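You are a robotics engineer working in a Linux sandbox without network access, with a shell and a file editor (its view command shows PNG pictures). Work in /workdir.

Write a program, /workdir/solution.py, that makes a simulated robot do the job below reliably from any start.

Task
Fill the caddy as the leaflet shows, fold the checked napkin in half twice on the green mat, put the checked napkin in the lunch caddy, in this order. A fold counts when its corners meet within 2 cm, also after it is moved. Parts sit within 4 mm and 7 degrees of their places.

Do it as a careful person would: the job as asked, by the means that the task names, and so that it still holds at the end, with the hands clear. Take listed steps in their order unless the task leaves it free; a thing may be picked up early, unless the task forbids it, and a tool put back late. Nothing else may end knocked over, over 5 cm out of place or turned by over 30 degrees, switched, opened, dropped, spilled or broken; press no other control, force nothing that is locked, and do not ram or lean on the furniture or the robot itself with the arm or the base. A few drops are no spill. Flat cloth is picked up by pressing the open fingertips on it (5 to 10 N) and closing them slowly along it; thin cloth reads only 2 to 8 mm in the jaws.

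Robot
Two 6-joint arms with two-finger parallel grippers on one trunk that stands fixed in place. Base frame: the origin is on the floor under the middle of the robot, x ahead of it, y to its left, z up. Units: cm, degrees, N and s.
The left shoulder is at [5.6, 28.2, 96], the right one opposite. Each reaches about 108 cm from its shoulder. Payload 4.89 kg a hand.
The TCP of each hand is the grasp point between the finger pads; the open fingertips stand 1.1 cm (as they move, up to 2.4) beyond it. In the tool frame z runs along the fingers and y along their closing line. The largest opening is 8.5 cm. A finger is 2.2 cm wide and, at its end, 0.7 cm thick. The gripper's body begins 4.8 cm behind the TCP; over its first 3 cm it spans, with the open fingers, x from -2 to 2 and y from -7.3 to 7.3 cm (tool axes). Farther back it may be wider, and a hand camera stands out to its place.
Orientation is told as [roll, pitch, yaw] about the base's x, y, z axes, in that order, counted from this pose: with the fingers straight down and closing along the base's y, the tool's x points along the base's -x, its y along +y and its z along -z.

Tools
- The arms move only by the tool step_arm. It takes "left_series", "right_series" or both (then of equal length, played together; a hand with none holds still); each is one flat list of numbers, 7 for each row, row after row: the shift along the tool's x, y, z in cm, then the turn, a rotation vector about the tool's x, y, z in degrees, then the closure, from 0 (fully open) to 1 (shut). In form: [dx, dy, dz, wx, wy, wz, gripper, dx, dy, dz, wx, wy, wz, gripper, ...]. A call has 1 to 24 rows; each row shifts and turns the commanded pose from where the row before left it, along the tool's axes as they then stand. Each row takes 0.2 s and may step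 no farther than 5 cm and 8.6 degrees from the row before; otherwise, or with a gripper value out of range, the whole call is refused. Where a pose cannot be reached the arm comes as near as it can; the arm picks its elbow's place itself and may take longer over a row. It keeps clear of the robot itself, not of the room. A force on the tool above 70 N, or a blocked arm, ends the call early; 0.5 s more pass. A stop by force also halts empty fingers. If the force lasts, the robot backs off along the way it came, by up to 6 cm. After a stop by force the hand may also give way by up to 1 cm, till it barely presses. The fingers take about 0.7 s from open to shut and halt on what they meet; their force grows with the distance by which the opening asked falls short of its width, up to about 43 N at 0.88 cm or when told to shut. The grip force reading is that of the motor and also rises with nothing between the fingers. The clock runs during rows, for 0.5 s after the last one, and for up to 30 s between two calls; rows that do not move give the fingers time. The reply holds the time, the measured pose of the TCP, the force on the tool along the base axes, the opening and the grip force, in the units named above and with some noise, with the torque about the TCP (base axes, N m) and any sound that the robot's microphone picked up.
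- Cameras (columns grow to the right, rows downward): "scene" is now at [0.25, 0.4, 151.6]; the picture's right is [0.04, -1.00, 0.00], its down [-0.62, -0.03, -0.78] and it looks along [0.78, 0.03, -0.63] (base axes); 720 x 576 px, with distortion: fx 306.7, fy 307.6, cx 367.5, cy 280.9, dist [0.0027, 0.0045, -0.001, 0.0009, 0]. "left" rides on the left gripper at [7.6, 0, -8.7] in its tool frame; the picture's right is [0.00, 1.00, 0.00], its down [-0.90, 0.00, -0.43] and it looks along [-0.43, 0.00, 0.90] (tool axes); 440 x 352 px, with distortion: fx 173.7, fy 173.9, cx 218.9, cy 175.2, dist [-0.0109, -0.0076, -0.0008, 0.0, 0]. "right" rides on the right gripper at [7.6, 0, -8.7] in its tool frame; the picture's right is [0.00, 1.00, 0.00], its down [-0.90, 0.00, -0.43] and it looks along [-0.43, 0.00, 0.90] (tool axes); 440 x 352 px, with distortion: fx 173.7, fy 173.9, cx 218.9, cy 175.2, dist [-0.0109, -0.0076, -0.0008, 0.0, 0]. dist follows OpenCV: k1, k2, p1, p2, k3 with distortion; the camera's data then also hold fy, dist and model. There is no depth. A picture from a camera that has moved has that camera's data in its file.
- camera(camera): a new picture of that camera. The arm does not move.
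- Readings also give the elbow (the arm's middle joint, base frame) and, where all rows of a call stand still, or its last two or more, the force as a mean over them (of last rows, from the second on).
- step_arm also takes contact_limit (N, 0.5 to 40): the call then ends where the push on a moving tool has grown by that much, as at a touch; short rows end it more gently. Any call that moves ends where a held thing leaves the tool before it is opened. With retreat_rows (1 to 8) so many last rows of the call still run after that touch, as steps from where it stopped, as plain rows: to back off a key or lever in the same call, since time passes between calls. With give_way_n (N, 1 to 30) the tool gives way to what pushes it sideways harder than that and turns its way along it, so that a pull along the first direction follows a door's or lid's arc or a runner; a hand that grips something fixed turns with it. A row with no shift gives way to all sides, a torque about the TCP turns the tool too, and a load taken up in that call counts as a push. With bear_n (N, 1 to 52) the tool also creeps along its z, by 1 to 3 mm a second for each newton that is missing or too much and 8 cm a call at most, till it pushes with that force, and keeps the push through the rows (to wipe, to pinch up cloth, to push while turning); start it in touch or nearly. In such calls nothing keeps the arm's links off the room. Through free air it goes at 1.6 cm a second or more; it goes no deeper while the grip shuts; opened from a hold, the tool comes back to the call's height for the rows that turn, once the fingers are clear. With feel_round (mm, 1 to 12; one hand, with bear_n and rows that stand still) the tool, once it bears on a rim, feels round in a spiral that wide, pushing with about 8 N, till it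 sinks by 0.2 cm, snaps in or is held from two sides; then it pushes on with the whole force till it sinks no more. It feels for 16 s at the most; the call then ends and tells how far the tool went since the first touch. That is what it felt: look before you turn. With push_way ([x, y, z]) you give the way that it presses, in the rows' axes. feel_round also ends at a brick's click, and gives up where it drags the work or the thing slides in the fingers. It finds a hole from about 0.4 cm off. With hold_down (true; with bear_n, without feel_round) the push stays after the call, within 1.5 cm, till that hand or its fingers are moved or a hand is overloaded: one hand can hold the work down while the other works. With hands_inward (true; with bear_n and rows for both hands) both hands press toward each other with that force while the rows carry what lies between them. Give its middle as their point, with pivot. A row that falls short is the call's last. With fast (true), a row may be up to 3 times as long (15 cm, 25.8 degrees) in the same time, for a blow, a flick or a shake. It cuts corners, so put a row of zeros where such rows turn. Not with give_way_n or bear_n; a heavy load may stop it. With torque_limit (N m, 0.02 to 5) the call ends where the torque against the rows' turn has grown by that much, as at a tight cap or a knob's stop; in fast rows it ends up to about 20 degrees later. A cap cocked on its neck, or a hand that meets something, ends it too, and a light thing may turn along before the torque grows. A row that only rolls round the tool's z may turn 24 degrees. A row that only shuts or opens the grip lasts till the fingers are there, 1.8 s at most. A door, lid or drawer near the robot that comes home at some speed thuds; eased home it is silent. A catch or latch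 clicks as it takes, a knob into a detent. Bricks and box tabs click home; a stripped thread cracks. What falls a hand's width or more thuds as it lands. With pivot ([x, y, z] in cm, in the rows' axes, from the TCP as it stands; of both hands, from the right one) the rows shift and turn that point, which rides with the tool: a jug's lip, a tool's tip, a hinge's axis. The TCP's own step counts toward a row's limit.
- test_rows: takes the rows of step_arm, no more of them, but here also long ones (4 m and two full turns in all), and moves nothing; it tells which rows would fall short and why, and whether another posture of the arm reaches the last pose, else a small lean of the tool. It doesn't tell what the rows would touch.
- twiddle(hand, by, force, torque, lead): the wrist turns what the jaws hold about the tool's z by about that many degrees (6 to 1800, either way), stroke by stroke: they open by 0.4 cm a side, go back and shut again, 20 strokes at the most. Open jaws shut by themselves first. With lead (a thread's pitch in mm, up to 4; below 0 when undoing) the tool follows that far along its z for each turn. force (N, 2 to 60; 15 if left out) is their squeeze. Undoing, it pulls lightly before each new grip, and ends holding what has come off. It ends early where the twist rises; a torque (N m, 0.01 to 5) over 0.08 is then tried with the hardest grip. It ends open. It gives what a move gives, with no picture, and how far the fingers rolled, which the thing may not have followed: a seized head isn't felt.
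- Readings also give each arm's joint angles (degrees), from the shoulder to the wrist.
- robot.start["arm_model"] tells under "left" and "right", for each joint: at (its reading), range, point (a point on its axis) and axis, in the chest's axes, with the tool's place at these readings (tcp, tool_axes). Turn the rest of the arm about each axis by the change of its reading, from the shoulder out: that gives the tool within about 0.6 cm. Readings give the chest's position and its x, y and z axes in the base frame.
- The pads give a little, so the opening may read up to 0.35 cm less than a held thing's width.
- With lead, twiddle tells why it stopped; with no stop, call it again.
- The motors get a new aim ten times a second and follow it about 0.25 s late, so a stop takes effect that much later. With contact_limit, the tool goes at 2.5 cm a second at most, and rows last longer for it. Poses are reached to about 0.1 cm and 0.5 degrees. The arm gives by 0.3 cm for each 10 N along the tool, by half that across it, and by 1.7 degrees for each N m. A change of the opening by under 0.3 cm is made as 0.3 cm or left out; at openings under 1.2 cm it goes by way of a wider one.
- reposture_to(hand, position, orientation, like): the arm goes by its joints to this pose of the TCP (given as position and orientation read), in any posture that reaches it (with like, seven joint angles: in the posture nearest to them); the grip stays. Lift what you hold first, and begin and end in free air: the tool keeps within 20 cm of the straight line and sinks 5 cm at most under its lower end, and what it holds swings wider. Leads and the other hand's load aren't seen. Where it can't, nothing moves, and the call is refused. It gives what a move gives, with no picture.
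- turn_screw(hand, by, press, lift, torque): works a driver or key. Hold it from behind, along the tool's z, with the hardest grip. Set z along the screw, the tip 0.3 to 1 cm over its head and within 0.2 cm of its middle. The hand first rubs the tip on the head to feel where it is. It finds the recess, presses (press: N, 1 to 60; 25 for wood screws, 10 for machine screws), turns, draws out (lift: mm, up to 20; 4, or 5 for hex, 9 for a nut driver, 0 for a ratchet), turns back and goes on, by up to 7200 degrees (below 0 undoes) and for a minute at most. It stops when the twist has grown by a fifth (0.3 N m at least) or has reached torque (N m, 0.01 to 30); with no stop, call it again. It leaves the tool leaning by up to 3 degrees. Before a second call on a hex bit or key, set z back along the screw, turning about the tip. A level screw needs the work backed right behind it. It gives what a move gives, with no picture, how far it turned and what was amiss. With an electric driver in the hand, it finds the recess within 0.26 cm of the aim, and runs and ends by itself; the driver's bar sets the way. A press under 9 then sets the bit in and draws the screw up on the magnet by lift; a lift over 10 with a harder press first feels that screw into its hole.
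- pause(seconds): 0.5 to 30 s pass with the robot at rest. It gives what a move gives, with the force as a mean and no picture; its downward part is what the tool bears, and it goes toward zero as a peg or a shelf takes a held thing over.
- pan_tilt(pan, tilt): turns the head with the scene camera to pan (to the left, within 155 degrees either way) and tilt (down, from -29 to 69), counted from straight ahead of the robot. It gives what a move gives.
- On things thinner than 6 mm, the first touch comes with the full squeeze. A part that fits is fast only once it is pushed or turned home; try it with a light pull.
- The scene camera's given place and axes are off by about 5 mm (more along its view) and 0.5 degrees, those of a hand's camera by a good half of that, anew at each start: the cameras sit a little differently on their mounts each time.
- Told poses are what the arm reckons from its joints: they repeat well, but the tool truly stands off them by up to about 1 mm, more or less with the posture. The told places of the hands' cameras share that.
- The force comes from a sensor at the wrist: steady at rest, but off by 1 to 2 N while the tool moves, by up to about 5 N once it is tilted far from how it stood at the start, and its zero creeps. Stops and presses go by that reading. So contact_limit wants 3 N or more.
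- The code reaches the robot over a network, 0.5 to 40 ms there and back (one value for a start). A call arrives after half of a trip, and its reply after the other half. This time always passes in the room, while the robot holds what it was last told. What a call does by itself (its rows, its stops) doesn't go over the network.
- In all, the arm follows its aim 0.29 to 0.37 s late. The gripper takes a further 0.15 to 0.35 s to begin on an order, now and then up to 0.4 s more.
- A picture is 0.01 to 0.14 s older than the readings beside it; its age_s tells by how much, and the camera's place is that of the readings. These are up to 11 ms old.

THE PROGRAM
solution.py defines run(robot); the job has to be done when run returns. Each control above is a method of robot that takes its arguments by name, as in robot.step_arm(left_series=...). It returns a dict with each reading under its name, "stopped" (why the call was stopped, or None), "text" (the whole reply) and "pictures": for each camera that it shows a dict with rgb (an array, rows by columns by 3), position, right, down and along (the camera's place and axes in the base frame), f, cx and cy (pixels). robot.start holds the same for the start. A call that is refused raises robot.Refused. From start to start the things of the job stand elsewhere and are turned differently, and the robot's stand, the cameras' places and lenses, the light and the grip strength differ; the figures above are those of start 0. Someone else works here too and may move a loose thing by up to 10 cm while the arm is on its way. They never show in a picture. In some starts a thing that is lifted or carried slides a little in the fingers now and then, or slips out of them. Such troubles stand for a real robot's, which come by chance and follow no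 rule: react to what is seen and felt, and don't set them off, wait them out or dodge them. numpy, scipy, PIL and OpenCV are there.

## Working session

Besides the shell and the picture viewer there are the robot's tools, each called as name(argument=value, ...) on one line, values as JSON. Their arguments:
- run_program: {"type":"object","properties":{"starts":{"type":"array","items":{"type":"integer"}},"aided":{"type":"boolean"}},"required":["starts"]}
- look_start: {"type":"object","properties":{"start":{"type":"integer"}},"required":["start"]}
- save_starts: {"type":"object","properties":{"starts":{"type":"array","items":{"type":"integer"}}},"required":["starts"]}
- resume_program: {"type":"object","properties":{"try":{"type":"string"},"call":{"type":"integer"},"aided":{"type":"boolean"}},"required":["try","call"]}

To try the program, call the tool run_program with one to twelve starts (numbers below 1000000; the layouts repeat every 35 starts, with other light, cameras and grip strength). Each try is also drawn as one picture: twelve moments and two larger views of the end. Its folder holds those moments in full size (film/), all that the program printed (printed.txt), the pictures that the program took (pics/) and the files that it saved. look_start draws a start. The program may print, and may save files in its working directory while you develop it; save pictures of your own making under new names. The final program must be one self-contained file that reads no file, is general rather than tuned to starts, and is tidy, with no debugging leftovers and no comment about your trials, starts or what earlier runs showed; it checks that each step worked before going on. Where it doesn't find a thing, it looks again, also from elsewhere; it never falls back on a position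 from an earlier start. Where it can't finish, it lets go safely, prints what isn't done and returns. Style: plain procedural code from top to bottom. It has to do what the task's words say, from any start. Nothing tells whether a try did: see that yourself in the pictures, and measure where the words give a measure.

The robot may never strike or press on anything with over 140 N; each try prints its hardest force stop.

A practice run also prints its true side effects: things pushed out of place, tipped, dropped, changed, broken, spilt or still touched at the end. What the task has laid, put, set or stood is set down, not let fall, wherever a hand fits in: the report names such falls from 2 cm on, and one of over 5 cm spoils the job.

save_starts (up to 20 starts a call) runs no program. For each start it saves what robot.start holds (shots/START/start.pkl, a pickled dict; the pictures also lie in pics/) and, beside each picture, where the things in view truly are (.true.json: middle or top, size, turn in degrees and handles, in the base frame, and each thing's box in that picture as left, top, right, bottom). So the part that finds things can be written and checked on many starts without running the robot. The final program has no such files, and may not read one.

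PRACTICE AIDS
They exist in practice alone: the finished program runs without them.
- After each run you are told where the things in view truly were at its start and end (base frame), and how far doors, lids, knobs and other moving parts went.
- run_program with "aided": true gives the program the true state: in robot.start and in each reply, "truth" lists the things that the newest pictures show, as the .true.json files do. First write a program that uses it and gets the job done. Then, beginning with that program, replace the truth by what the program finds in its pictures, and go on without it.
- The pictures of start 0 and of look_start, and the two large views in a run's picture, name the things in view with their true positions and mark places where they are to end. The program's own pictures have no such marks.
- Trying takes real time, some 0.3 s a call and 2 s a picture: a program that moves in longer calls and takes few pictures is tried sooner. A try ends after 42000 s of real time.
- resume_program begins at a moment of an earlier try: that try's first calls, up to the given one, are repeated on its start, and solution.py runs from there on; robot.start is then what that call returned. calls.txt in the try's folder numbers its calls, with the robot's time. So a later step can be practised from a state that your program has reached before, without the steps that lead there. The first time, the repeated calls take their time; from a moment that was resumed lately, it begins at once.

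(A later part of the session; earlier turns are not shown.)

```bash
cd /workdir && cat src/c_vision.py
```

```text
# ---------------------------------------------------------------- pictures

def eye_of(pic, mount=None):
    """The camera's true place and axes: the told ones, with the right camera's mount error taken out."""
    if mount is None:
        mount = state['mount'] if pic['name'] == 'right' else np.zeros(6)
    axes = np.array([pic['right'], pic['down'], pic['along']]).T
    return pic['position'] + axes @ mount[:3], axes @ turned(mount[3:], 1)


def project(pic, points, mount=None):
    """Pixels (column, row) of points; those behind the camera land outside the picture."""
    eye, axes = eye_of(pic, mount)
    seen = (np.asarray(points, float) - eye) @ axes
    x, y = np.moveaxis(np.clip(seen[..., :2] / np.maximum(seen[..., 2:], 1e-3), -1.8, 1.8), -1, 0)
    k1, k2, p1, p2, k3 = pic['dist']
    r = np.minimum(x * x + y * y, 3.0)
    grow = 1 + k1 * r + k2 * r ** 2 + k3 * r ** 3
    return np.stack([pic['cx'] + pic['f'] * (x * grow + 2 * p1 * x * y + p2 * (r + 2 * x * x)),
                     pic['cy'] + pic['fy'] * (y * grow + p1 * (r + 2 * y * y) + 2 * p2 * x * y)], -1)


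def pick(image, pixels):
    """The image's values at the nearest pixels, its border's for those outside."""
    return image[np.clip(np.rint(pixels[..., 1]), 0, image.shape[0] - 1).astype(int),
                 np.clip(np.rint(pixels[..., 0]), 0, image.shape[1] - 1).astype(int)]


def cover(mask, pixels, value=0):
    return cv2.fillConvexPoly(mask, cv2.convexHull(pixels.astype(np.int32)), value)


def colour_shares(pixels, ground, palette):
    """For each colour of a palette, how surely each pixel has it; the ground's colour sets the white balance."""
    logs = np.log((pixels + 6) / (ground + 6))
    spread = np.array([0.08, 0.1, 0.3], np.float32)
    shade = np.stack([logs[..., 0] - logs[..., 1], logs[..., 2] - logs[..., 1], logs.mean(-1)], -1) / spread
    misses = np.full((len(palette), *pixels.shape[:-1]), np.inf, np.float32)
    for miss, line in zip(misses, palette.values()):
        line = np.array(line, np.float32) / spread
        for first, step in zip(line, np.diff(line, axis=0)):
            along = np.clip((shade - first) @ step / (step @ step), 0, 1)
            np.minimum(miss, np.linalg.norm(shade - first - along[..., None] * step, axis=-1), out=miss)
    weights = np.exp(-2.5 * (misses - np.min(misses, axis=0)))
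    return dict(zip(palette, weights / weights.sum(0)))


def colours_in(pic):
    """For each colour, how surely each pixel of a picture has it."""
    rgb = cv2.GaussianBlur(pic['rgb'], (0, 0), 0.6)
    red, green, blue = np.moveaxis(rgb, -1, 0)
    greenish = (green > 1.03 * red) & (green > 1.1 * blue) & (green > 50)
    if greenish.mean() > 0.01:
        state['mat colour'] = np.median(rgb[greenish], axis=0)
    colours = colour_shares(rgb, state['mat colour'], COLOURS)
    if state['caddy'] is not None and state['seated'] < len(LEAFLET):
        tray = cover(0 * pic['free'], project(pic, on_caddy([(x, y, RIM) for x, y in TRAY])), 1) * pic['free'] > 0
        if tray.sum() > 2000:
            for name, share in colour_shares(rgb[tray], np.median(rgb[tray], axis=0), TRAY_COLOURS).items():
                colours[name][tray] = share
    return colours


def take(robot, hand='right'):
    """A new picture from a hand's camera, with its colours and a mask of the pixels that the hand leaves free."""
    pic = dict(robot.camera(camera=hand)['pictures'][hand], name=hand)
    pic['rgb'] = pic['rgb'].astype(np.float32)
    pic['free'] = np.pad(np.ones(np.subtract(pic['rgb'].shape[:2], 6), np.uint8), 3)
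    position, axes = measured(hand)
    balls = hand_balls(reading(hand, 'grip_width'))[:-5]
    centres = position + balls[:, :3] @ axes.T
    depths = (centres - pic['position']) @ pic['along']
    for pixel, radius in zip(project(pic, centres), balls[:, 3] * pic['f'] / depths):
        cv2.circle(pic['free'], tuple(int(v) for v in pixel), int(1.25 * radius + (4 if radius > 13 else 1)), 0, -1)
    pic['colours'] = colours_in(pic)
    return pic


def ring(foot, axis, height, radius, angles, toward=(1, 0.01, 0.01)):
    """Points round an axis; angles (radians) count from the side that faces the direction toward."""
    front = toward - axis * np.sum(toward * axis, axis=-1, keepdims=True)
    front = (front / np.linalg.norm(front, axis=-1, keepdims=True))[..., None, :]
    angles = np.asarray(angles, float)[:, None]
    side = np.cross(axis, front)
    return (foot + axis * height)[..., None, :] + radius * (np.cos(angles) * front + np.sin(angles) * side)


def free_of(pic, bodies):
    """The picture's mask of free pixels without those that these parts (kind, foot, axis) cover."""
    free = pic['free'].copy()
    for kind, foot, axis in bodies:
        part = PARTS[kind]
        ends = [ring(foot, axis, height, part['radius'] + 0.2, np.arange(12) * np.pi / 6)
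                for height in (0, part['height'])]
        cover(free, project(pic, np.concatenate(ends)))
    return free


def edge_strengths(pic, pixels, normals, reach):
    """How sharply the colour changes along each normal, in quarter pixels out to reach on both sides."""
    offsets = np.arange(-reach - 2, reach + 2.1, 0.25)
    spots = (pixels[:, None] + normals[:, None] * offsets[:, None]).astype(np.float32)
    values = cv2.remap(pic['rgb'], spots[..., 0], spots[..., 1], cv2.INTER_CUBIC)
    return np.linalg.norm(gaussian_filter1d(values, 2.5, axis=1, order=1), axis=2)[:, 8:-8]


def edge_pixels(pic, free, shape, values):
    """Where a shape's edges should show: pixels, normals and whether each is in free view."""
    pixels, ahead = shape(values, pic)
    along = (ahead - pixels) / np.maximum(np.linalg.norm(ahead - pixels, axis=1, keepdims=True), 1e-9)
    return pixels, along[:, ::-1] * [1, -1], pick(free, pixels) > 0


def search_edges(views, shape, values, spans, count=13):
    """The values, within spans of the given ones, that lay a shape's edges best on those in the views."""
    trials = np.array(list(itertools.product(*[np.unique(np.linspace(-span, span, count)) for span in spans])))
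    score = np.zeros(len(trials))
    for pic, free in views:
        pixels, normals, seen = edge_pixels(pic, free, shape, values)
        slopes = [((shape(values + nudge, pic)[0] - pixels) * normals).sum(1) / 0.01
                  for nudge in 0.01 * np.eye(len(values))]
        offsets = (trials @ slopes)[:, seen]
        if seen.any():
            reach = int(min(np.abs(offsets).max(), 40)) + 1
            strength = edge_strengths(pic, pixels[seen], normals[seen], reach)
            strength = cv2.GaussianBlur(strength / (strength + 2.5), (13, 1), 2)
            columns = np.clip(np.rint(4 * (offsets + reach)), 0, 8 * reach).astype(int)
            score += strength[np.arange(seen.sum()), columns].sum(1)
    return values + trials[score.argmax()]


def fit_edges(views, shape, values, spreads, reaches=(2.5, 1.5, 1.5)):
    """Fit a shape's values to the edges in views (picture, mask); also gives the share of its edges found."""
    start = values = np.array(values, float)
    for reach in reaches:
        targets, expected = [], 0
        for pic, free in views:
            pixels, normals, seen = edge_pixels(pic, free, shape, values)
            strength = edge_strengths(pic, pixels, normals, reach)
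            best = np.clip(strength.argmax(1), 1, strength.shape[1] - 2)
            before, peak, after = (strength[np.arange(len(best)), best + k] for k in (-1, 0, 1))
            fine = np.clip(0.5 * (before - after) / np.minimum(before - 2 * peak + after, -1e-6), -1, 1)
            found = seen & (peak >= before) & (peak >= after) & (peak > 1.0)
            targets.append((pic, pixels + normals * ((best + fine) / 4 - reach)[:, None], normals, found))
            expected += seen.sum()

        def misses(trial):
            return np.concatenate([((shape(trial, pic)[0] - spots) * normals).sum(1)[found]
                                   for pic, spots, normals, found in targets] + [0.3 * (trial - start) / spreads])

        fit = least_squares(misses, values, loss='cauchy', f_scale=0.4, max_nfev=12)
        values = fit.x
    return values, np.sum(np.abs(fit.fun[:-len(values)]) < 0.7) / max(expected, 20)


def table_grid(low, high, pitch, height=0.0):
    """Points on a level grid between two corners, so high over the mat."""
    x, y = np.meshgrid(np.arange(low[0], high[0], pitch), np.arange(low[1], high[1], pitch), indexing='ij')
    return np.stack([x, y, np.full(x.shape, state['table'] + height)], -1)


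# ---------------------------------------------------------------- the caddy

def on_caddy(points, pose=None):
    """Base frame places of points given in the caddy's frame; a pose is x, y, turn and the mat's height."""
    x, y, turn, table = (*state['caddy'], state['table']) if pose is None else pose
    return np.asarray(points, float) @ turned(UP, turn).T + [x, y, table]


def in_caddy(points):
    return (points - on_caddy([0, 0, 0])) @ turned(UP, state['caddy'][2])


def caddy_edges():
    """Points on the caddy's top edges, and points a little farther along those edges."""
    length, width = CADDY_HALF
    lines = [((length, -width, BLOCK_TOP), (length, width, BLOCK_TOP)),
             ((BLOCK_FRONT, -width + 1, BLOCK_TOP), (BLOCK_FRONT, width - 1, BLOCK_TOP))]
    lines += [((BLOCK_FRONT, y, BLOCK_TOP), (length, y, BLOCK_TOP)) for y in (-width, width)]
    both = []
    for ahead in (0, 0.003):
        shares = np.linspace(0.05, 0.95, 16)[:, None] + ahead
        points = [np.add(first, shares * np.subtract(second, first)) for first, second in lines]
        points += [ring(np.array([x, y, 0]), UP, BLOCK_TOP, radius, np.arange(28) * np.pi / 14 + ahead)
                   for x, y, radius in HOLES.values()]
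        both.append(np.concatenate(points))
    return np.array(both)


CADDY_EDGES = caddy_edges()


def caddy_shape(values, pic):
    return project(pic, on_caddy(CADDY_EDGES, (*values, state['table'])))


def spot_caddy(pic):
    """A rough pose of the caddy: a wooden rectangle of its size with the mat all round it."""
    grid = table_grid((45, -65), (125, 65), 0.5, BLOCK_TOP)
    pixels = project(pic, grid)
    colours = {name: pick(share * pic['free'], pixels) for name, share in pic['colours'].items()}
    wooden = colours['wood'] + colours['orange'] + 0.5 * (colours['grey'] + colours['yellow']) - colours['mat']
    offsets = np.stack(np.meshgrid(*[np.arange(-25, 25.1, 0.5)] * 2, indexing='ij'), -1)
    best = (0.0, None)
    for turn in range(-30, 31, 3):
        beyond = (np.abs(offsets @ turned(UP, turn)[:2, :2]) - CADDY_HALF).max(-1)
        inside, outside = (beyond < 0) & (beyond > -4), (beyond > 0) & (beyond < 4)
        score = cv2.filter2D(wooden.astype(np.float32), -1, inside / inside.sum() - outside / outside.sum(),
                             borderType=cv2.BORDER_CONSTANT)
        if score.max() > best[0]:
            best = (score.max(), np.array([*grid.reshape(-1, 3)[score.argmax(), :2], turn]))
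    log('spot_caddy', best)  #DBG
    return best[1] if best[0] > 0.7 else None


def calibrate(pics):
    """From several views of the caddy, learn the right camera's mount error and the mat's height."""
    def shape(values, pic):
        return project(pic, on_caddy(CADDY_EDGES, values[:4]), values[4:])

    start = [*state['caddy'], state['table'], *state['mount']]
    values, share = fit_edges([(pic, pic['free']) for pic in pics], shape, start,
                              [2, 2, 5, 2, 0.3, 0.3, 0.3, 0.4, 0.4, 0.4], reaches=(6, 4, 3, 2, 1.5, 1.5))
    log('calibrate', values, share)  #DBG
    if share > 0.6:
        state.update(caddy=values[:3], table=values[3], mount=values[4:])
    return share > 0.6


def track_caddy(pic, bodies, spans=(0.6, 0.6, 1.5)):
    """Bring the caddy's pose up to date from one picture; False if it isn't near where it was."""
    views = [(pic, free_of(pic, bodies))]
    start = search_edges(views, caddy_shape, state['caddy'], spans)
    values, share = fit_edges(views, caddy_shape, start, [0.3, 0.3, 0.5])
    log('track', values, share)  #DBG
    if share > 0.5:
        state['caddy'] = values
    return share > 0.5


# ---------------------------------------------------------------- the parts

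def seat_of(hole, level):
    return on_caddy([*HOLES[hole][:2], level])


def depth_of(level):
    """How deep a part whose foot stands so high is sunk in the block, or in the cup under it."""
    return BLOCK_TOP - FLOOR if level == FLOOR else 0.9


def seated_bodies():
    return [(kind, seat_of(hole, level), UP) for kind, hole, level in LEAFLET[:state['seated']]]


def known_bodies(but=None):
    """The seated parts and the loose ones, but for the loose one with this index."""
    return seated_bodies() + [body for index, body in enumerate(state['loose']) if index != but]


def middle_of(kind, foot, axis):
    return foot + axis * PARTS[kind]['height'] / 2


def part_outline(pic, kind, foot, axis, sunk=0.0):
    """Points on the edges of a part, sunk so deep in a hole, and a little farther along; hidden ones out of sight."""
    part, toward = PARTS[kind], eye_of(pic)[0] - foot
    front = unit(toward - axis * (toward @ axis))
    flank = np.arccos(min(part['radius'] / (toward @ front), 0.9))
    spots = [(height, radius, side * angle, 0, 0.01, *whence) for height, radius, first, last, whence in part['rings']
             for angle in np.radians(np.linspace(first, last, 6)) for side in (-1, 1)]
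    spots += [(height, radius, side * flank, 0.01, 0, *ALWAYS) for low, high, radius in part['sides']
              for height in np.arange(low, high, 0.5) for side in (-1, 1)]
    height, radius, angle, rise, turn, low, high = np.array([spot for spot in spots if spot[0] >= sunk]).T[..., None]
    height, angle = np.array([height, height + rise]), np.array([angle, angle + turn])
    points = foot + height * axis + radius * (np.cos(angle) * front + np.sin(angle) * np.cross(axis, front))
    return np.where((low < toward @ axis) & (toward @ axis <= high), points, foot + 1000 * np.array(pic['right']))


def colour_score(views, kind, feet, axis):
    """How well the colours in the views agree with a part of this kind at each of the feet, up to 1."""
    part = PARTS[kind]
    total, weight = 0.0, 0.0
    for pic, free in views:
        toward = eye_of(pic)[0] - feet
        slant = np.linalg.norm(np.cross(toward, axis), axis=-1) - part['radius']
        trust = np.clip(2.5 * slant / np.linalg.norm(toward, axis=-1), 0, 1) * 20 / np.linalg.norm(toward, axis=-1)
        height, radius, body = part['patches'][1]
        probes = [(*patch, (-0.7, 0, 0.7), 1 / 12) for patch in part['patches']]
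        probes += [(height, radius + 0.7, body, (-1.6, 1.6), -0.2), (-0.9, radius, body, (-0.4, 0.4), -0.1)]
        for height, radius, colour, angles, worth in probes:
            pixels = project(pic, ring(feet, axis, height, radius, angles, toward))
            seen = pick(free, pixels) * trust[..., None]
            total = total + worth * (seen * pick(pic['colours'][colour], pixels)).sum(-1)
            weight = weight + max(worth, 0) * seen.sum(-1)
    return total / np.maximum(weight, 0.4)


def fit_standing(views, kind, foot, span=0.8, sunk=0.0):
    """Refine where an upright part stands; also gives the share of its edges found."""
    def shape(values, pic):
        return project(pic, part_outline(pic, kind, np.array([*values, foot[2]]), UP, sunk))

    values, share = fit_edges(views, shape, search_edges(views, shape, foot[:2], (span, span)), [1, 1])
    return np.array([*values, foot[2]]), share


def fit_held(pic, kind, foot, axis):
    """The foot and axis of a held part by the picture: it may have slid or swung between the pads."""
    position, axes = measured('right')
    across = np.array([axes[:, 1], np.cross(axis, axes[:, 1])])

    def pose(values):
        """The part slid along its axis, shifted sideways and ahead, swung and rolled by these five values."""
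        swing = turned(values[3:] @ across, 1)
        return position + values[1:3] @ across + swing @ (foot + values[0] * axis - position), swing @ axis

    def shape(values, pic):
        return project(pic, part_outline(pic, kind, *pose(values)))

    views = [(pic, pic['free'])]
    start = search_edges(views, shape, np.zeros(5), (0.15, 0.25, 0, 0, 0))
    steady, steady_share = fit_edges(views, shape, start, [0.1, 0.15, 0.01, 0.1, 0.1])
    starts = [search_edges(views, shape, np.array([slide, steady[1], 0, swing, 0]), (0.45, 0.15, 0, 6, 0))
              for slide in (0.2, -0.6, -1.4, -2.2, -3.0) for swing in (-11, 0, 11)]
    fits = [fit_edges(views, shape, start, [0.3, 0.15, 0.05, 3, 3]) for start in [steady] + starts]
    values, share = max(fits + [(steady, steady_share + 0.04)],
                        key=lambda fit: fit[1] - np.abs(fit[0]) @ [0.02, 0, 0.35, 0.003, 0.003])
    log('held', kind, values, share, 'steady', steady_share)  #DBG
    return pose(values) if share > 0.5 else (foot, axis)


def resting_height(points):
    """How high over the mat a thing at these places rests: on the mat, in the tray or on the block."""
    local = in_caddy(points)
    within = (np.abs(local[..., :2]) < CADDY_HALF).all(-1)
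    return within * np.where(local[..., 0] > BLOCK_FRONT, BLOCK_TOP, FLOOR)


def views_of(pics, foot, bodies):
    """The pictures with masks of what the hand, the caddy's walls and these other parts leave in view of a part."""
    (length, width), views = CADDY_HALF, []
    for pic in pics:
        free = free_of(pic, [body for body in bodies if 1.0 < np.linalg.norm(body[1][:2] - foot[:2]) and
                             np.linalg.norm(body[1] - pic['position']) < np.linalg.norm(foot - pic['position'])])
        eye, place = in_caddy(pic['position']), in_caddy(foot)
        for across, wall in ((0, [(-length, 0.8 - length), (-width, width)]),
                             (1, [(-length, BLOCK_FRONT), (-width, 0.8 - width)]),
                             (1, [(-length, BLOCK_FRONT), (width - 0.8, width)])):
            if (eye[across] > np.mean(wall[across])) != (place[across] > np.mean(wall[across])):
                cover(free, project(pic, on_caddy(list(itertools.product(*wall, (0, RIM + 0.15))))))
        views.append((pic, free))
    return views


def lacking(bodies):
    """The kind of each part that is neither seated nor among these bodies."""
    wanted, kinds = ([entry[0] for entry in entries] for entries in (LEAFLET[state['seated']:], bodies))
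    return [kind for index, kind in enumerate(wanted) if wanted[:index].count(kind) >= kinds.count(kind)]


def gap_between(body, other):
    """Roughly how far apart two parts are; below zero if they would overlap."""
    cores, radii = [], [PARTS[some[0]]['radius'] for some in (body, other)]
    for (kind, foot, axis), radius in zip((body, other), radii):
        cores.append(foot + axis * np.linspace(radius, PARTS[kind]['height'] - radius, 5)[:, None])
    return np.linalg.norm(cores[0][:, None] - cores[1], axis=2).min() - sum(radii)


def crowded(body, others):
    return any(gap_between(body, other) < -0.6 for other in others)


def search_grid(pitch):
    """The places where a loose part may be, at the height on which it would rest."""
    grid = table_grid(state['caddy'][:2] - [23, 40], state['caddy'][:2] + [28, 50], pitch)
    return grid + UP * resting_height(grid)[..., None]


def find_standing(pics):
    """The parts (kind, foot, axis) that are not known yet and plainly stand upright in the pictures."""
    grid, wanted, known = search_grid(0.5), lacking(state['loose']), known_bodies()
    views = [(pic, pic['free']) for pic in pics]
    candidates = []
    for kind in set(wanted):
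        score = colour_score(views, kind, grid, UP)
        for _, foot, _ in known:
            score[np.linalg.norm(grid[..., :2] - foot[:2], axis=-1) < 3] = 0
        for _ in range(wanted.count(kind) + 3):
            rough = grid.reshape(-1, 3)[score.argmax()]
            if score.max() > 0.35:
                foot, share = fit_standing(views, kind, rough)
                candidates.append((share * colour_score(views, kind, foot, UP), (kind, foot, UP)))
            score[np.linalg.norm(grid - rough, axis=-1) < 2.5] = 0
    found = []
    for worth, body in sorted(candidates, key=lambda candidate: -candidate[0]):
        if worth > 0.2: log('  cand', *body[:2], worth, 'TAKEN' * bool(worth > 0.38 and body[0] in lacking(state['loose'] + found) and not crowded(body, found + known)))  #DBG
        if worth > 0.38 and body[0] in lacking(state['loose'] + found) and not crowded(body, found + known):
            found.append(body)
    return found


# ---------------------------------------------------------------- parts that have fallen

def suspects(views, earlier, kind):
    """Places, the likeliest first, that show a part's colour in these views and did not in the earlier ones."""
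    _, radius, colour = PARTS[kind]['patches'][0]
    grid = search_grid(0.4) + UP * radius
    shares = [sum(pick(pic['colours'][colour] * free, project(pic, grid)) for pic, free in some) /
              np.maximum(sum(pick(free, project(pic, grid)) for pic, free in some), 1.5) for some in (views, earlier)]
    score = cv2.GaussianBlur(shares[0] - shares[1], (0, 0), 2.5)
    places = []
    while len(places) < 3 and score.max() > 0.12:
        places.append(grid.reshape(-1, 3)[score.argmax()])
        log('  suspect', kind, places[-1], score.max())  #DBG
        score[np.linalg.norm(grid - places[-1], axis=-1) < 4.5] = 0
    return places


def edge_directions(pic):
    """For each pixel, how much the edges around it face each way: the three numbers of a structure tensor."""
    across, down = (cv2.Sobel(pic['rgb'], cv2.CV_32F, *order) / 8 for order in ((1, 0), (0, 1)))
    tensor = np.stack([(across * across).sum(2), (across * down).sum(2), (down * down).sum(2)], -1)
    return cv2.GaussianBlur(tensor / (tensor[..., :1] + tensor[..., 2:] + 60), (0, 0), 1.5)


def edge_score(views, directions, kind, feet, axis):
    """How well the edges in the views agree with a part at each of the feet, which lie near each other."""
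    total, weight = 0.0, 0.0
    for (pic, free), tensor in zip(views, directions):
        outline = part_outline(pic, kind, feet.mean(0), axis)
        x, y = np.diff(project(pic, outline), axis=0)[0].T
        facing = np.stack([y * y - x * x / 2, -3 * x * y, x * x - y * y / 2], -1) / (x * x + y * y + 1e-12)[:, None]
        pixels = project(pic, outline[0] + (feet - feet.mean(0))[:, None])
        total = total + (pick(free, pixels) * (pick(tensor, pixels) * facing).sum(-1)).sum(-1)
        weight = weight + pick(free, pixels).sum(-1)
    return total / np.maximum(weight, 60)


def seam_shows(views, kind, foot, axis):
    """From -1 to 1: how much more sharply a part's colour changes where its cap begins than at its other end."""
    part, sharpness = PARTS[kind], np.full(2, 1e-4)
    if 'seam' not in part:
        return 0.0
    heights = part['seam'] + np.linspace(-0.7, 0.7, 29)
    for pic, free in views:
        toward = eye_of(pic)[0] - middle_of(kind, foot, axis)
        pixels = project(pic, [[ring(foot, axis, height, part['radius'], np.linspace(-0.7, 0.7, 15), toward)
                                for height in end] for end in (heights, part['height'] - heights)]).astype(np.float32)
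        if pick(free, pixels).all():
            profiles = [cv2.remap(pic['rgb'], *end.transpose(2, 0, 1), cv2.INTER_CUBIC).mean(1) for end in pixels]
            bends = gaussian_filter1d(np.log(np.maximum(profiles, 0) + 6), 2, axis=1, order=2)[:, 5:-5]
            sharpness += np.linalg.norm(bends, axis=2).max(1) * np.linalg.norm(np.cross(unit(toward), axis)) ** 2
    return (sharpness[0] - sharpness[1]) / sharpness.sum()


def fit_fallen(views, kind, middle, axis):
    """Refine the foot and axis of a part that lies or leans; also gives the share of its edges found."""
    across = unit(np.cross(axis, [0.001, 0, 1]))

    def pose(values):
        leaned = unit(axis + values[3] * across + values[4] * np.cross(across, axis))
        return middle + values[:3] - leaned * PARTS[kind]['height'] / 2, leaned

    def shape(values, pic):
        return project(pic, part_outline(pic, kind, *pose(values)))

    start = search_edges(views, shape, np.zeros(5), (0.45, 0.45, 0.3, 0.15, 0.15), 7)
    values, share = fit_edges(views, shape, start, [1, 1, 0.5, 0.3, 0.3])
    return (*pose(values), share)


def rough_poses(views, kind, place):
    """For each of many axes, upright first: how well a part near a place agrees with the views, its foot, the axis."""
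    part, poses = PARTS[kind], []
    directions = [edge_directions(pic) for pic, _ in views]
    grid = table_grid(place - part['height'] / 2, place + part['height'] / 2, 0.4).reshape(-1, 3)
    grid = np.vstack([grid + UP * (resting_height(grid)[:, None] + raised) for raised in (0, 0.6, -0.6, 1.5, 3)])
    for tilt in (0, 22, 45, 68, 90, 112, 180):
        for yaw in np.linspace(0, 360, max(round(24 * np.sin(np.radians(tilt))), 1), endpoint=False):
            axis = turned(UP, yaw) @ turned([0, 1, 0], tilt) @ UP
            rise = part['radius'] * np.hypot(*axis[:2]) + part['height'] / 2 * abs(axis[2])
            feet = grid + UP * rise - axis * part['height'] / 2
            colour = colour_score(views, kind, feet, axis)
            likely = np.argsort(-colour)[:400]
            score = np.maximum(colour[likely] + 0.4, 0) * edge_score(views, directions, kind, feet[likely], axis)
            poses.append((score.max(), feet[likely[score.argmax()]], axis))
    return poses


def fit_anyhow(views, kind, place):
    """How well, at best, a part that stands, leans or lies near a place fits the views; and its kind, foot and axis."""
    (_, foot, _), *fallen = rough_poses(views, kind, place)
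    foot, share = fit_standing(views, kind, np.array([*foot[:2], state['table'] + resting_height(foot)]))
    fits = [(foot, UP, share + 0.1)]
    for _, foot, axis in sorted(fallen, key=lambda pose: -pose[0])[:6]:
        both = [fit_fallen(views, kind, middle_of(kind, foot, axis), way) for way in (axis, -axis)]
        log('    both', [(middle_of(kind, *fit[:2]), fit[1], fit[2], colour_score(views, kind, *fit[:2]), seam_shows(views, kind, *fit[:2])) for fit in both])  #DBG
        fit = max(both, key=lambda fit: fit[2] + 0.3 * seam_shows(views, kind, *fit[:2]))
        if fit[1][2] < 0.98:
            fits.append(fit)
    return max([(share * np.sqrt(max(colour_score(views, kind, foot, axis), 0)), (kind, foot, axis))
                for foot, axis, share in fits if not crowded((kind, foot, axis), known_bodies())],
               key=lambda fit: fit[0], default=(0, None))
```

```bash
cd /workdir && cat src/d_fill.py
```

```text
# ---------------------------------------------------------------- filling the caddy

def part_posts(kind, foot, axis):
    """Upright cylinders (x, y, radius, top) that stand for a part."""
    part, slant = PARTS[kind], np.hypot(*axis[:2])
    inset = 0.6 * part['radius'] * slant
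    centres = foot + axis * np.linspace(inset, part['height'] - inset, 2 + int(4 * slant))[:, None]
    return [(x, y, part['radius'], z + part['radius'] * slant) for x, y, z in centres]


def posts_of(bodies):
    """Upright cylinders that stand for the caddy and these parts."""
    length, width = CADDY_HALF - 0.4
    wall = [(x, y, RIM) for x in np.arange(-length, BLOCK_FRONT, 1) for y in (-width, width)]
    wall += [(-length, y, RIM) for y in np.arange(-width, width, 1)]
    wall += [(BLOCK_FRONT + 0.5, y, BLOCK_TOP) for y in np.arange(-width, width, 1)]
    block = itertools.product(np.linspace(BLOCK_FRONT + 2, length - 1.6, 4), np.linspace(-9.3, 9.3, 7), [BLOCK_TOP])
    posts = [(x, y, 0.5, top) for x, y, top in on_caddy(wall)] + [(x, y, 2, top) for x, y, top in on_caddy(list(block))]
    return np.array(posts + [post for body in bodies for post in part_posts(*body)])


def room_for(body, posts):
    """The least gap, seen from above, between a part and posts."""
    own = np.array(part_posts(*body))[:, None]
    return (np.linalg.norm(own[..., :2] - posts[:, :2], axis=2) - own[..., 2] - posts[:, 2]).min()


def look_from(robot, place, tilt, heading):
    """A picture from the right hand at a place in the caddy's frame."""
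    travel(robot, 'right', on_caddy(place), hand_axes(tilt, heading + state['caddy'][2]), WIDE)
    return take(robot)


def find_caddy(robot):
    """Look over the table, from one place after another, till the caddy is found."""
    for y in (-13, -35, 10, 30) * 2:
        state['caddy'] = None
        travel(robot, 'right', [74, y, state['table'] + 30], hand_axes(5))
        pic = take(robot)
        state['caddy'] = spot_caddy(pic)
        if state['caddy'] is not None and track_caddy(pic, seated_bodies(), (1.5, 1.5, 3)):
            return
    raise GiveUp('the caddy is nowhere to be seen')


def learn_camera(robot):
    """Calibrate the right camera on the caddy's holes; gives the first picture taken, which overlooks the caddy."""
    views = [OVERVIEW, ((6, 0, 20), 18, 0), ((9, -7, 17), 25, -55), ((10, 0, 15), 38, 5), ((8, 6, 17), 25, 70)]
    for _ in range(3):
        find_caddy(robot)
        pics = [look_from(robot, *view) for view in views]
        if calibrate(pics) and all(track_caddy(pic, []) for pic in pics[:2]):
            return pics[0]
    raise GiveUp("the caddy's holes can't be made out")


def find_fallen(robot, pics, kind):
    """Look closely wherever a missing part's colour has newly turned up; gives a list of that part, if it is found."""
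    known = known_bodies()
    views = [(pic, free_of(pic, known)) for pic in pics]
    for place in suspects(views, state['first views'] or [(pics[0], 0 * pics[0]['free'])], kind):
        close = []
        for way in ((-0.5, 0), (-0.1, 0.55), (-0.1, -0.55)):
            travel(robot, 'right', *viewing_pose('right', place[:2], 26, way), WIDE)
            close.append(take(robot))
        views = views_of(close, place, known)
        worth, body = fit_anyhow(views, kind, place)
        log('CLOSE', kind, place, '->', *((middle_of(*body), body[2]) if body else (place * 0, UP)), float(worth))  #DBG
        if worth > 0.33 and kind == max(lacking(state['loose']), key=lambda some: colour_score(views, some, *body[1:])):
            return [body]
    return []


def survey(robot, overview=None):
    """Find the parts that are still to be seated, from more and more places."""
    state['loose'] = []
    pics = [overview or look_from(robot, *OVERVIEW)]
    if not track_caddy(pics[0], seated_bodies()):
        find_caddy(robot)
        pics = [look_from(robot, *OVERVIEW)]
    rounds = [[((-8, -20, 22), 18, 10), ((-8, 18, 22), 22, 25)],
              [((-16, 24, 20), 15, -10), ((-16, 0, 20), 15, 0), ((-16, -26, 20), 15, 10)],
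              [((4, -24, 20), 25, 10), ((4, 22, 20), 35, 20)]]
    for views in rounds:
        pics += [look_from(robot, *view) for view in views]
        state['loose'] += find_standing(pics)
        for kind in lacking(state['loose']):
            state['loose'] += find_fallen(robot, pics, kind)
        if not lacking(state['loose']):
            break
    state['first views'] = state['first views'] or [(pic, free_of(pic, state['loose'])) for pic in pics]
    report_loose()  #DBG


def plan_grasp(index, seat):
    """How much room there is, at best, to pick and to seat a loose part, and the tilt and headings for that."""
    kind, foot, axis = state['loose'][index]
    part, plans = PARTS[kind], [(0.0, None)]
    around_seat = posts_of([body for body in seated_bodies() if np.linalg.norm(body[1][:2] - seat[:2]) > 1])
    around_foot = posts_of(known_bodies(but=index))

    def options(place, tilt, headings, slack, posts):
        grasp, top = place + UP * part['hold'], np.array([*place[:2], state['table'] + part['hold'] + 11.5])
        return [(clearance(grasp, axes, 2 * part['radius'] + slack, posts), heading)
                for heading in headings for axes in [hand_axes(tilt, heading)]
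                if min(spare_reach('right', grasp, axes), spare_reach('right', top, axes)) > 0.8]

    for tilt in (20, 26, 32, 38) if axis[2] == 1 else ():
        seat_room, seat_heading = max(options(seat, tilt, range(-50, 66, 5), 0.9, around_seat), default=(-1, 0),
                                      key=lambda option: min(option[0], 1.2) - 0.002 * abs(option[1] - 10))
        for room, heading in options(foot, tilt, range(-80, 111, 5), 1.8, around_foot):
            worth = min(seat_room, room, 1.2) + 0.2 * min(room, 2) - 0.002 * abs(heading - seat_heading)
            failures = sum(np.linalg.norm(place - foot) < 1 and abs(way - heading) < 30 for place, way in state['tried'])
            plans.append(((worth - 0.008 * (tilt - 20) - 0.1) / (1 + failures), (index, tilt, heading, seat_heading)))
    return max(plans, key=lambda plan: plan[0])


def still_there(pic, index, span):
    """Where a loose part stands by this picture, or None if it isn't at its place any more."""
    kind, foot, axis = state['loose'][index]
    views = views_of([pic], foot, known_bodies())
    foot, share = fit_standing(views, kind, foot, span)
    colour = colour_score(views, kind, foot, axis)
    log('there', kind, foot - state['loose'][index][1], share, colour)  #DBG
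    return foot if share > 0.6 or share > 0.35 and colour > 0.12 and share + colour > 0.7 else None


def others_moved(pic, index):
    """Whether a part near the one to be picked has left the place where the picture should show it."""
    for kind, foot, axis in state['loose']:
        if 1 < np.linalg.norm(foot - state['loose'][index][1]) < 18:
            views = views_of([pic], foot, known_bodies())
            pixels = project(pic, np.vstack([ring(foot, axis, height, PARTS[kind]['radius'], np.arange(6))
                                             for height in np.linspace(0, PARTS[kind]['height'], 5)]))
            oblique = np.linalg.norm(foot[:2] - pic['position'][:2]) > 9
            if oblique and pick(views[0][1], pixels).mean() > 0.9 and colour_score(views, kind, foot, axis) < 0.15:
                log('OTHER MOVED', kind, foot)  #DBG
                return True
    return False


def holding(kind):
    return reading('right', 'grip_width') > 2 * PARTS[kind]['radius'] - 0.55 and reading('right', 'gripper_force') > 5


def reach_for(robot, index, axes):
    """Bring the open fingers round a loose part, guided by pictures; False if it isn't there."""
    kind, foot, _ = state['loose'][index]
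    pic = take(robot)
    foot = still_there(pic, index, 0.8)
    if foot is None or others_moved(pic, index):
        return False
    for _ in range(2):
        state['loose'][index] = (kind, foot, UP)
        if move(robot, {'right': [(foot + UP * PARTS[kind]['hold'], axes)]}, step=1.0, contact_limit=10):
            return False
        foot = still_there(take(robot), index, 0.5)
        if foot is None:
            return False
        state['loose'][index] = (kind, foot, UP)
        if np.linalg.norm(foot + UP * PARTS[kind]['hold'] - measured('right')[0]) < 0.35:
            break
    return True


def pick_up(robot, index, axes, stuck=False):
    """Grasp a loose part, by touch if it is stuck in a hole; gives its foot and axis in the tool's frame, or None."""
    kind, foot, _ = state['loose'][index]
    part = PARTS[kind]
    travel(robot, 'right', [*foot[:2], state['table'] + part['hold'] + 10.5], axes, 2 * part['radius'] + 1.8)
    if stuck:
        move(robot, {'right': [(foot + UP * part['hold'], axes)]}, step=0.5, contact_limit=6)
    elif not reach_for(robot, index, axes):
        return None
    set_jaws(robot, ['right'], [2 * part['radius'] - 0.7])
    log('grip', reading('right', 'grip_width'), reading('right', 'gripper_force'))  #DBG
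    if not holding(kind):
        set_jaws(robot, ['right'], [2 * part['radius'] + 1.8])
        return None
    position, axes = measured('right')
    return (axes.T @ (state['loose'].pop(index)[1] - position)) * [1, 0, 1], axes.T @ UP


def lean_of(grasp):
    """How far the fingers lean while they hold upright a part that has this foot and axis in the tool's frame."""
    return np.degrees(np.arctan2(-grasp[1][0], -grasp[1][2]))


def carrying_pose(grasp, foot, heading):
    """The hand's pose that holds a part upright at foot."""
    axes = hand_axes(lean_of(grasp), heading)
    axes = turned(np.cross(axes @ grasp[1], UP), np.degrees(1)) @ axes
    return foot - axes @ grasp[0], axes


def held_pose(grasp):
    position, axes = measured('right')
    return position + axes @ grasp[0], axes @ grasp[1]


def carry(robot, kind, grasp, goal, heading):
    """Lift the held part and bring it over goal by the way that lets it stay lowest; False if it was lost."""
    foot = held_pose(grasp)[0]
    start = np.array([*foot[:2], bearing(np.cross(measured('right')[1][:, 1], UP))])
    end = np.array([*goal[:2], heading])
    posts, width = posts_of(known_bodies()), state['width']['right'] + 0.7
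    bends = on_caddy([(x, y, 0) for x in (-13, -6, 1) for y in (-16, -8, 0, 8, 16)])
    best = (np.inf, None, None)
    for bend in [(start + end) / 2] + [np.array([x, y, (start[2] + heading) / 2]) for x, y, _ in bends]:
        way = np.vstack([np.linspace(start, bend, 10), np.linspace(bend, end, 10)])
        gaps = np.linalg.norm(way[:, None, :2] - posts[:, :2], axis=2).min(0) - posts[:, 2] - PARTS[kind]['radius']
        height = max(posts[gaps < 1.5, 3].max(initial=0) + 2.6, goal[2] + 1.5, foot[2])
        toll = 0.04 * np.linalg.norm(np.diff(way[:, :2], axis=0), axis=1).sum()
        while height + toll < best[0]:
            if all(clearance(*carrying_pose(grasp, np.array([x, y, height]), turn), width, posts) > 1
                   for x, y, turn in way):
                best = (height + toll, height, bend)
            height += 0.5
    route = [carrying_pose(grasp, np.array([x, y, best[1]]), turn) for x, y, turn in (start, best[2], end)]
    log('carry', kind, 'height', best[1] - state['table'], 'bend', best[2])  #DBG
    lost = move(robot, {'right': route[:1]}, step=1.5, rest=0) or move(robot, {'right': route[1:]}, step=2.5, rest=2)
    return not lost and holding(kind)


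def lower(robot, grasp, goal, heading, depth):
    """Lower the held part toward goal, the last depth by touch; gives how far short of goal it stopped."""
    over = carrying_pose(grasp, goal + UP * (depth + 0.6), heading)
    move(robot, {'right': [over]}, step=1.5, contact_limit=6)
    if np.linalg.norm(measured('right')[0] - over[0]) < 0.5:
        if np.linalg.norm((measured('right')[0] - over[0])[:2]) > 0.06:
            move(robot, {'right': [over]}, rest=0)
        move(robot, {'right': [carrying_pose(grasp, goal - UP * 0.5, heading)]}, step=0.25, rest=0, contact_limit=5)
    return held_pose(grasp)[0][2] - goal[2]


def release(robot, kind):
    set_jaws(robot, ['right'], [2 * PARTS[kind]['radius'] + 0.9])
    position, axes = measured('right')
    move(robot, {'right': [within_reach('right', [*position[:2], state['table'] + 17], axes)]}, step=2.5, rest=2)


def resting_pose(kind, grasp, spot, heading, upright):
    """The hand's pose that has the held part stand or lie on a spot."""
    if upright:
        return carrying_pose(grasp, spot, heading)
    axes = hand_axes(lean_of(grasp) - 90 * np.sign(lean_of(grasp)), heading)
    return spot + UP * PARTS[kind]['radius'] - axes @ middle_of(kind, *grasp), axes


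def can_rest(kind, grasp, upright):
    """Whether a part held like this can be stood, or laid, without the hand leaning too far or meeting the mat."""
    position, axes = resting_pose(kind, grasp, np.zeros(3), 0, upright)
    lean, spare = (64, 0.5) if upright else (52, -0.5)
    return -axes[2, 2] > np.cos(np.radians(lean)) and position[2] > underside(axes, 2 * PARTS[kind]['radius']) + spare


def plan_rest(kind, grasp):
    """The roomiest pose in which to let go of a held part: upright, or else lying so that it can be stood up next."""
    radius, posts, plans = PARTS[kind]['radius'], posts_of(known_bodies()), [(0.0, None)]
    spots = on_caddy([(x, y, 0) for x in range(-13, 1, 3) for y in (-22, -19, -16, -4, 0, 4, *range(16, 32, 3))])
    spots += UP * resting_height(spots)[:, None]
    ways = [upright for upright in (True, False) if can_rest(kind, grasp, upright)]
    for spot, heading, upright in itertools.product(spots, range(-110, 151, 10), ways):
        poses = [resting_pose(kind, grasp, spot, heading, upright)]
        if not upright:
            poses.append((spot + UP * (radius + 0.8), hand_axes(-30 * np.sign(lean_of(grasp)), heading)))
        if all(comfortable(*pose, UP * 12) for pose in poses):
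            body = (kind, poses[0][0] + poses[0][1] @ grasp[0], poses[0][1] @ grasp[1])
            room = min(room_for(body, posts), *(clearance(*pose, 2 * radius + 1.8, posts) for pose in poses))
            apart = min([6] + [gap_between(body, other) for other in state['loose']])
            if room > 0.3:
                worth = 3 * upright + min(room, 2.5) + 0.1 * apart + 0.3 * resting_height(spot)
                plans.append((worth - 0.002 * abs(heading - 20), poses[0]))
    log('rest', kind, 'ways', ways, 'lean', lean_of(grasp), len(plans), *[(w, p and (p[0], bearing(np.cross(p[1][:, 1], UP)))) for w, p in [max(plans, key=lambda plan: plan[0])]])  #DBG
    return max(plans, key=lambda plan: plan[0])[1]


def set_aside(robot, kind, grasp):
    """Set the held part down on a free place, or where it is if there is none."""
    here, here_axes = measured('right')
    position, axes = plan_rest(kind, grasp) or (None, None)
    touched = False
    if position is not None:
        high = state['table'] + 17
        heading = np.mean([(bearing(np.cross(some[:, 1], UP)) + 160) % 360 - 160 for some in (here_axes, axes)])
        route = [([*here[:2], high], here_axes), ([*(here + position)[:2] / 2, high], hand_axes(0, heading)),
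                 ([*position[:2], high], axes), (position + UP * 7, axes)]
        if not move(robot, {'right': [within_reach('right', *pose) for pose in route]}, step=2.0):
            touched = move(robot, {'right': [(position + UP * 1.2, axes)]}, step=1.0, contact_limit=6)
    if holding(kind) and not touched:
        shift(robot, ['right'], UP * (state['table'] + 1 - measured('right')[0][2]), step=0.25, rest=0, contact_limit=4)
    note(robot, 'set down')  #DBG
    release(robot, kind)


def plan_lift(body, posts):
    """The pose and opening that grasp a fallen part across its axis, at best so that it can be stood up; or None."""
    kind, foot, axis = body
    part, plans = PARTS[kind], [(-np.inf, None)]
    across, floor = 2 * part['radius'], state['table'] + resting_height(middle_of(*body))
    headings = [heading for heading in range(-110, 151, 4) if abs(hand_axes(0, heading)[:, 1] @ axis) < 0.036]
    headings = headings[::len(headings) // 12 + 1]
    for heading, tilt, roll in itertools.product(headings, range(-45, 46, 5), range(-24, 25, 8)):
        axes = turned(axis, roll) @ hand_axes(tilt, heading)
        upward = unit(UP - axes[:, 1] * axes[2, 1])
        for along, width in itertools.product((0.3, 1.5, -1.2), (across + 1.8, across + 0.9)):
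            aim = middle_of(*body) + axis * along
            back = max(floor + 0.25 + max(underside(axes, width), underside(axes, across)) - aim[2], 0) / -axes[2, 2]
            position = aim - back * axes[:, 2]
            grasp = (axes.T @ (foot - position), axes.T @ axis)
            nearest = (grasp[0] + grasp[1] * [[0], [part['height']]])[:, 2].min() - part['radius'] * abs(grasp[1][0])
            if back > tip_depth(across) - 0.5 or nearest < -4.4 or not comfortable(position, axes, upward * 12):
                continue
            room = min(clearance(position + upward * rise, axes, width, posts) for rise in (0, 4))
            stands = can_rest(kind, grasp, True)
            if room > 0.15 and (stands or can_rest(kind, grasp, False)):
                worth = min(room, 0.7) + stands * (0.9 - 0.005 * abs(lean_of(grasp))) + 0.2 * width
                plans.append((worth - 0.01 * abs(roll) - 0.1 * abs(along) - 0.002 * abs(tilt), (position, axes, width)))
    return max(plans, key=lambda plan: plan[0])[1]


def lift_fallen(robot, index, position, axes, width):
    """Grasp a fallen part and set it down on a free place."""
    kind, foot, axis = state['loose'].pop(index)
    log('LIFT', kind, position, 'heading', bearing(np.cross(axes[:, 1], UP)), 'z', axes[:, 2], 'y', axes[:, 1], width)  #DBG
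    travel(robot, 'right', position + 12 * unit(UP - axes[:, 1] * axes[2, 1]), axes, width)
    move(robot, {'right': [(position, axes)]}, step=1.0, contact_limit=8)
    note(robot, 'at it'); peek(robot, 'right')  #DBG
    if np.linalg.norm(measured('right')[0] - position) < 0.6:
        set_jaws(robot, ['right'], [2 * PARTS[kind]['radius'] - 0.7])
    if not holding(kind):
        return release(robot, kind)
    position, axes = measured('right')
    held_axis = unit(axes.T @ axis * [1, 0, 1])
    held_middle = axes.T @ (middle_of(kind, foot, axis) - position) * [1, 0, 1]
    set_aside(robot, kind, (held_middle - held_axis * PARTS[kind]['height'] / 2, held_axis))


def roll_clear(robot, body, posts):
    """Roll a lying part under the shut fingertips to where it can be grasped; False if there is no such place."""
    kind, foot, axis = body
    top = middle_of(*body) + UP * PARTS[kind]['radius']
    axes = hand_axes(0, (bearing(axis) + 160) % 180 - 70)
    position = tip_pose(top, axes)[0]
    if abs(axis[2]) > 0.2 or clearance(position, axes, 0, posts) < 0 or spare_reach('right', position, axes) < 1:
        return False
    for way in (axes[:, 0], -axes[:, 0]):
        rolled = (kind, foot + 2.2 * way, axis)
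        if room_for((kind, foot + way, axis), posts) > 0 and room_for(rolled, posts) > 0 and plan_lift(rolled, posts):
            log('ROLL', kind, way)  #DBG
            travel(robot, 'right', position + UP * 11, axes, 0)
            for start in (position, position + 1.1 * way):
                move(robot, {'right': [(start + UP * 1.0, axes)]}, step=1.0, contact_limit=6)
                shift(robot, ['right'], UP * -1.5, step=0.2, rest=0, contact_limit=3)
                shift(robot, ['right'], 2.2 * way, step=0.25, rest=2, bear_n=4)
                note(robot, 'rolled'); peek(robot, 'right')  #DBG
                shift(robot, ['right'], UP * 1.0, step=0.5)
            return True
    return False


def shift_part(robot, index):
    """Move a loose part to a free place, standing it up if it has fallen; False if it can't be got at."""
    body, posts = state['loose'][index], posts_of(known_bodies(but=index))
    if body[2][2] < 1:
        plan = plan_lift(body, posts)
        if plan is None:
            return roll_clear(robot, body, posts)
        lift_fallen(robot, index, *plan)
    else:
        plan = plan_grasp(index, on_caddy([-6, 0, FLOOR]))[1]
        grasp = plan and pick_up(robot, index, hand_axes(*plan[1:3]))
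        if grasp:
            set_aside(robot, body[0], grasp)
    return plan is not None


def clear_up(robot, wanted):
    """Make one of these loose parts fit to be picked: shift it, or else the nearest part that is in its way."""
    gaps = [min((gap_between(body, other) for other in wanted), default=np.inf) for body in state['loose']]
    for index in np.argsort(gaps):
        if gaps[index] < 5 and shift_part(robot, index):
            break


def insert(robot, grasp, heading, kind, hole, level):
    """Put the held part in its place; True once it has gone all the way down and has been let go."""
    depth = depth_of(level)
    nudges = [(0, 0)] * 3 + [(0.18, 0), (-0.18, 0), (0, 0.15), (0, -0.15), (0.35, 0), (-0.35, 0)]
    arrived = carry(robot, kind, grasp, seat_of(hole, level) + UP * (depth + 1.0), heading)
    for attempt, nudge in enumerate(nudges if arrived else []):
        pic = take(robot)
        pose = fit_held(pic, kind, *held_pose(grasp))
        if not track_caddy(pic, seated_bodies() + [(kind, *pose)]):
            break
        position, axes = measured('right')
        grasp = (axes.T @ (pose[0] - position), axes.T @ pose[1])
        seat = seat_of(hole, level) + turned(UP, heading) @ [*nudge, 0]
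        if spare_reach('right', *carrying_pose(grasp, seat + UP * (depth + 1.5), heading)) < 0.3:
            break
        short = lower(robot, grasp, seat, heading, depth)
        log('lowered', kind, 'short', short, reading('right', 'force'), reading('right', 'grip_width'))  #DBG
        if short < (0.3 if attempt < 3 else 0.4 * depth + 0.1) or not holding(kind):
            release(robot, kind)
            return True
        shift(robot, ['right'], UP * (max(depth - short, 0) + 1.0), step=1.0, rest=2)
    if holding(kind):
        set_aside(robot, kind, grasp)
    return False


def sits_right(robot, kind, hole, level):
    """Whether pictures from two sides show a part at its place in the caddy."""
    pics = [look_from(robot, (*HOLES[hole][:2], 17), 25, heading) for heading in (0, 60)]
    seat = seat_of(hole, level)
    foot, share = fit_standing(views_of(pics, seat, seated_bodies()), kind, seat, 0.2, depth_of(level))
    height, radius, colour = PARTS[kind]['patches'][-1]
    tops = [ring(seat, UP, height, radius, np.linspace(-0.7, 0.7, 7), pic['position'] - seat) for pic in pics]
    coloured = [pick(pic['colours'][colour], project(pic, top)).mean() for pic, top in zip(pics, tops)]
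    log('sits', kind, foot - seat, share, coloured)  #DBG
    return share > 0.45 and np.mean(coloured) > 0.1 and np.linalg.norm(foot - seat) < 0.4


def try_seating(robot, kind, hole, level):
    """Put a part of this kind in its place, first of all one that is left on the block; True if it seems to sit."""
    seat = seat_of(hole, level)
    own = {index: body for index, body in enumerate(state['loose']) if body[0] == kind}
    own = {index: body for index, body in own.items() if resting_height(middle_of(*body)) == BLOCK_TOP} or own
    plan = max([plan_grasp(index, seat) for index in own], key=lambda option: option[0], default=(0, None))[1]
    log('PLAN', kind, plan and (state['loose'][plan[0]][1], plan[1:]))  #DBG
    if plan is None:
        clear_up(robot, own.values())
        return False
    index, tilt, heading, seat_heading = plan
    state['tried'].append((own[index][1], heading))
    grasp = pick_up(robot, index, hand_axes(tilt, heading), np.linalg.norm(own[index][1] - seat) < 0.5)
    return grasp is not None and insert(robot, grasp, seat_heading, kind, hole, level)


def seat_part(robot, kind, hole, level):
    """Get a part of this kind into its place, looking afresh after each failure; True once it is seen to sit there."""
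    state['tried'] = []
    for _ in range(10):
        inserted = try_seating(robot, kind, hole, level)
        if inserted and sits_right(robot, kind, hole, level):
            return True
        robot.pause(seconds=2)  # a part that has dropped must be at rest to be measured
        log('RETRY', kind)  #DBG
        survey(robot)
        seat = seat_of(hole, level)
        elsewhere = [body for body in state['loose']
                     if body[2][2] < 0.85 or np.linalg.norm((middle_of(*body) - seat)[:2]) > 1.5]
        if kind in lacking(elsewhere):
            if sits_right(robot, kind, hole, level):
                state['loose'] = elsewhere
                return True
            if inserted or len(elsewhere) < len(state['loose']):
                state['loose'] = elsewhere + [(kind, seat + UP * 0.3, UP)]
    return False


def fill_caddy(robot):
    """Seat the parts in the leaflet's order; True if all of them sit."""
    survey(robot, learn_camera(robot))
    while state['seated'] < len(LEAFLET) and seat_part(robot, *LEAFLET[state['seated']]):
        state['seated'] += 1
    return state['seated'] == len(LEAFLET)
```

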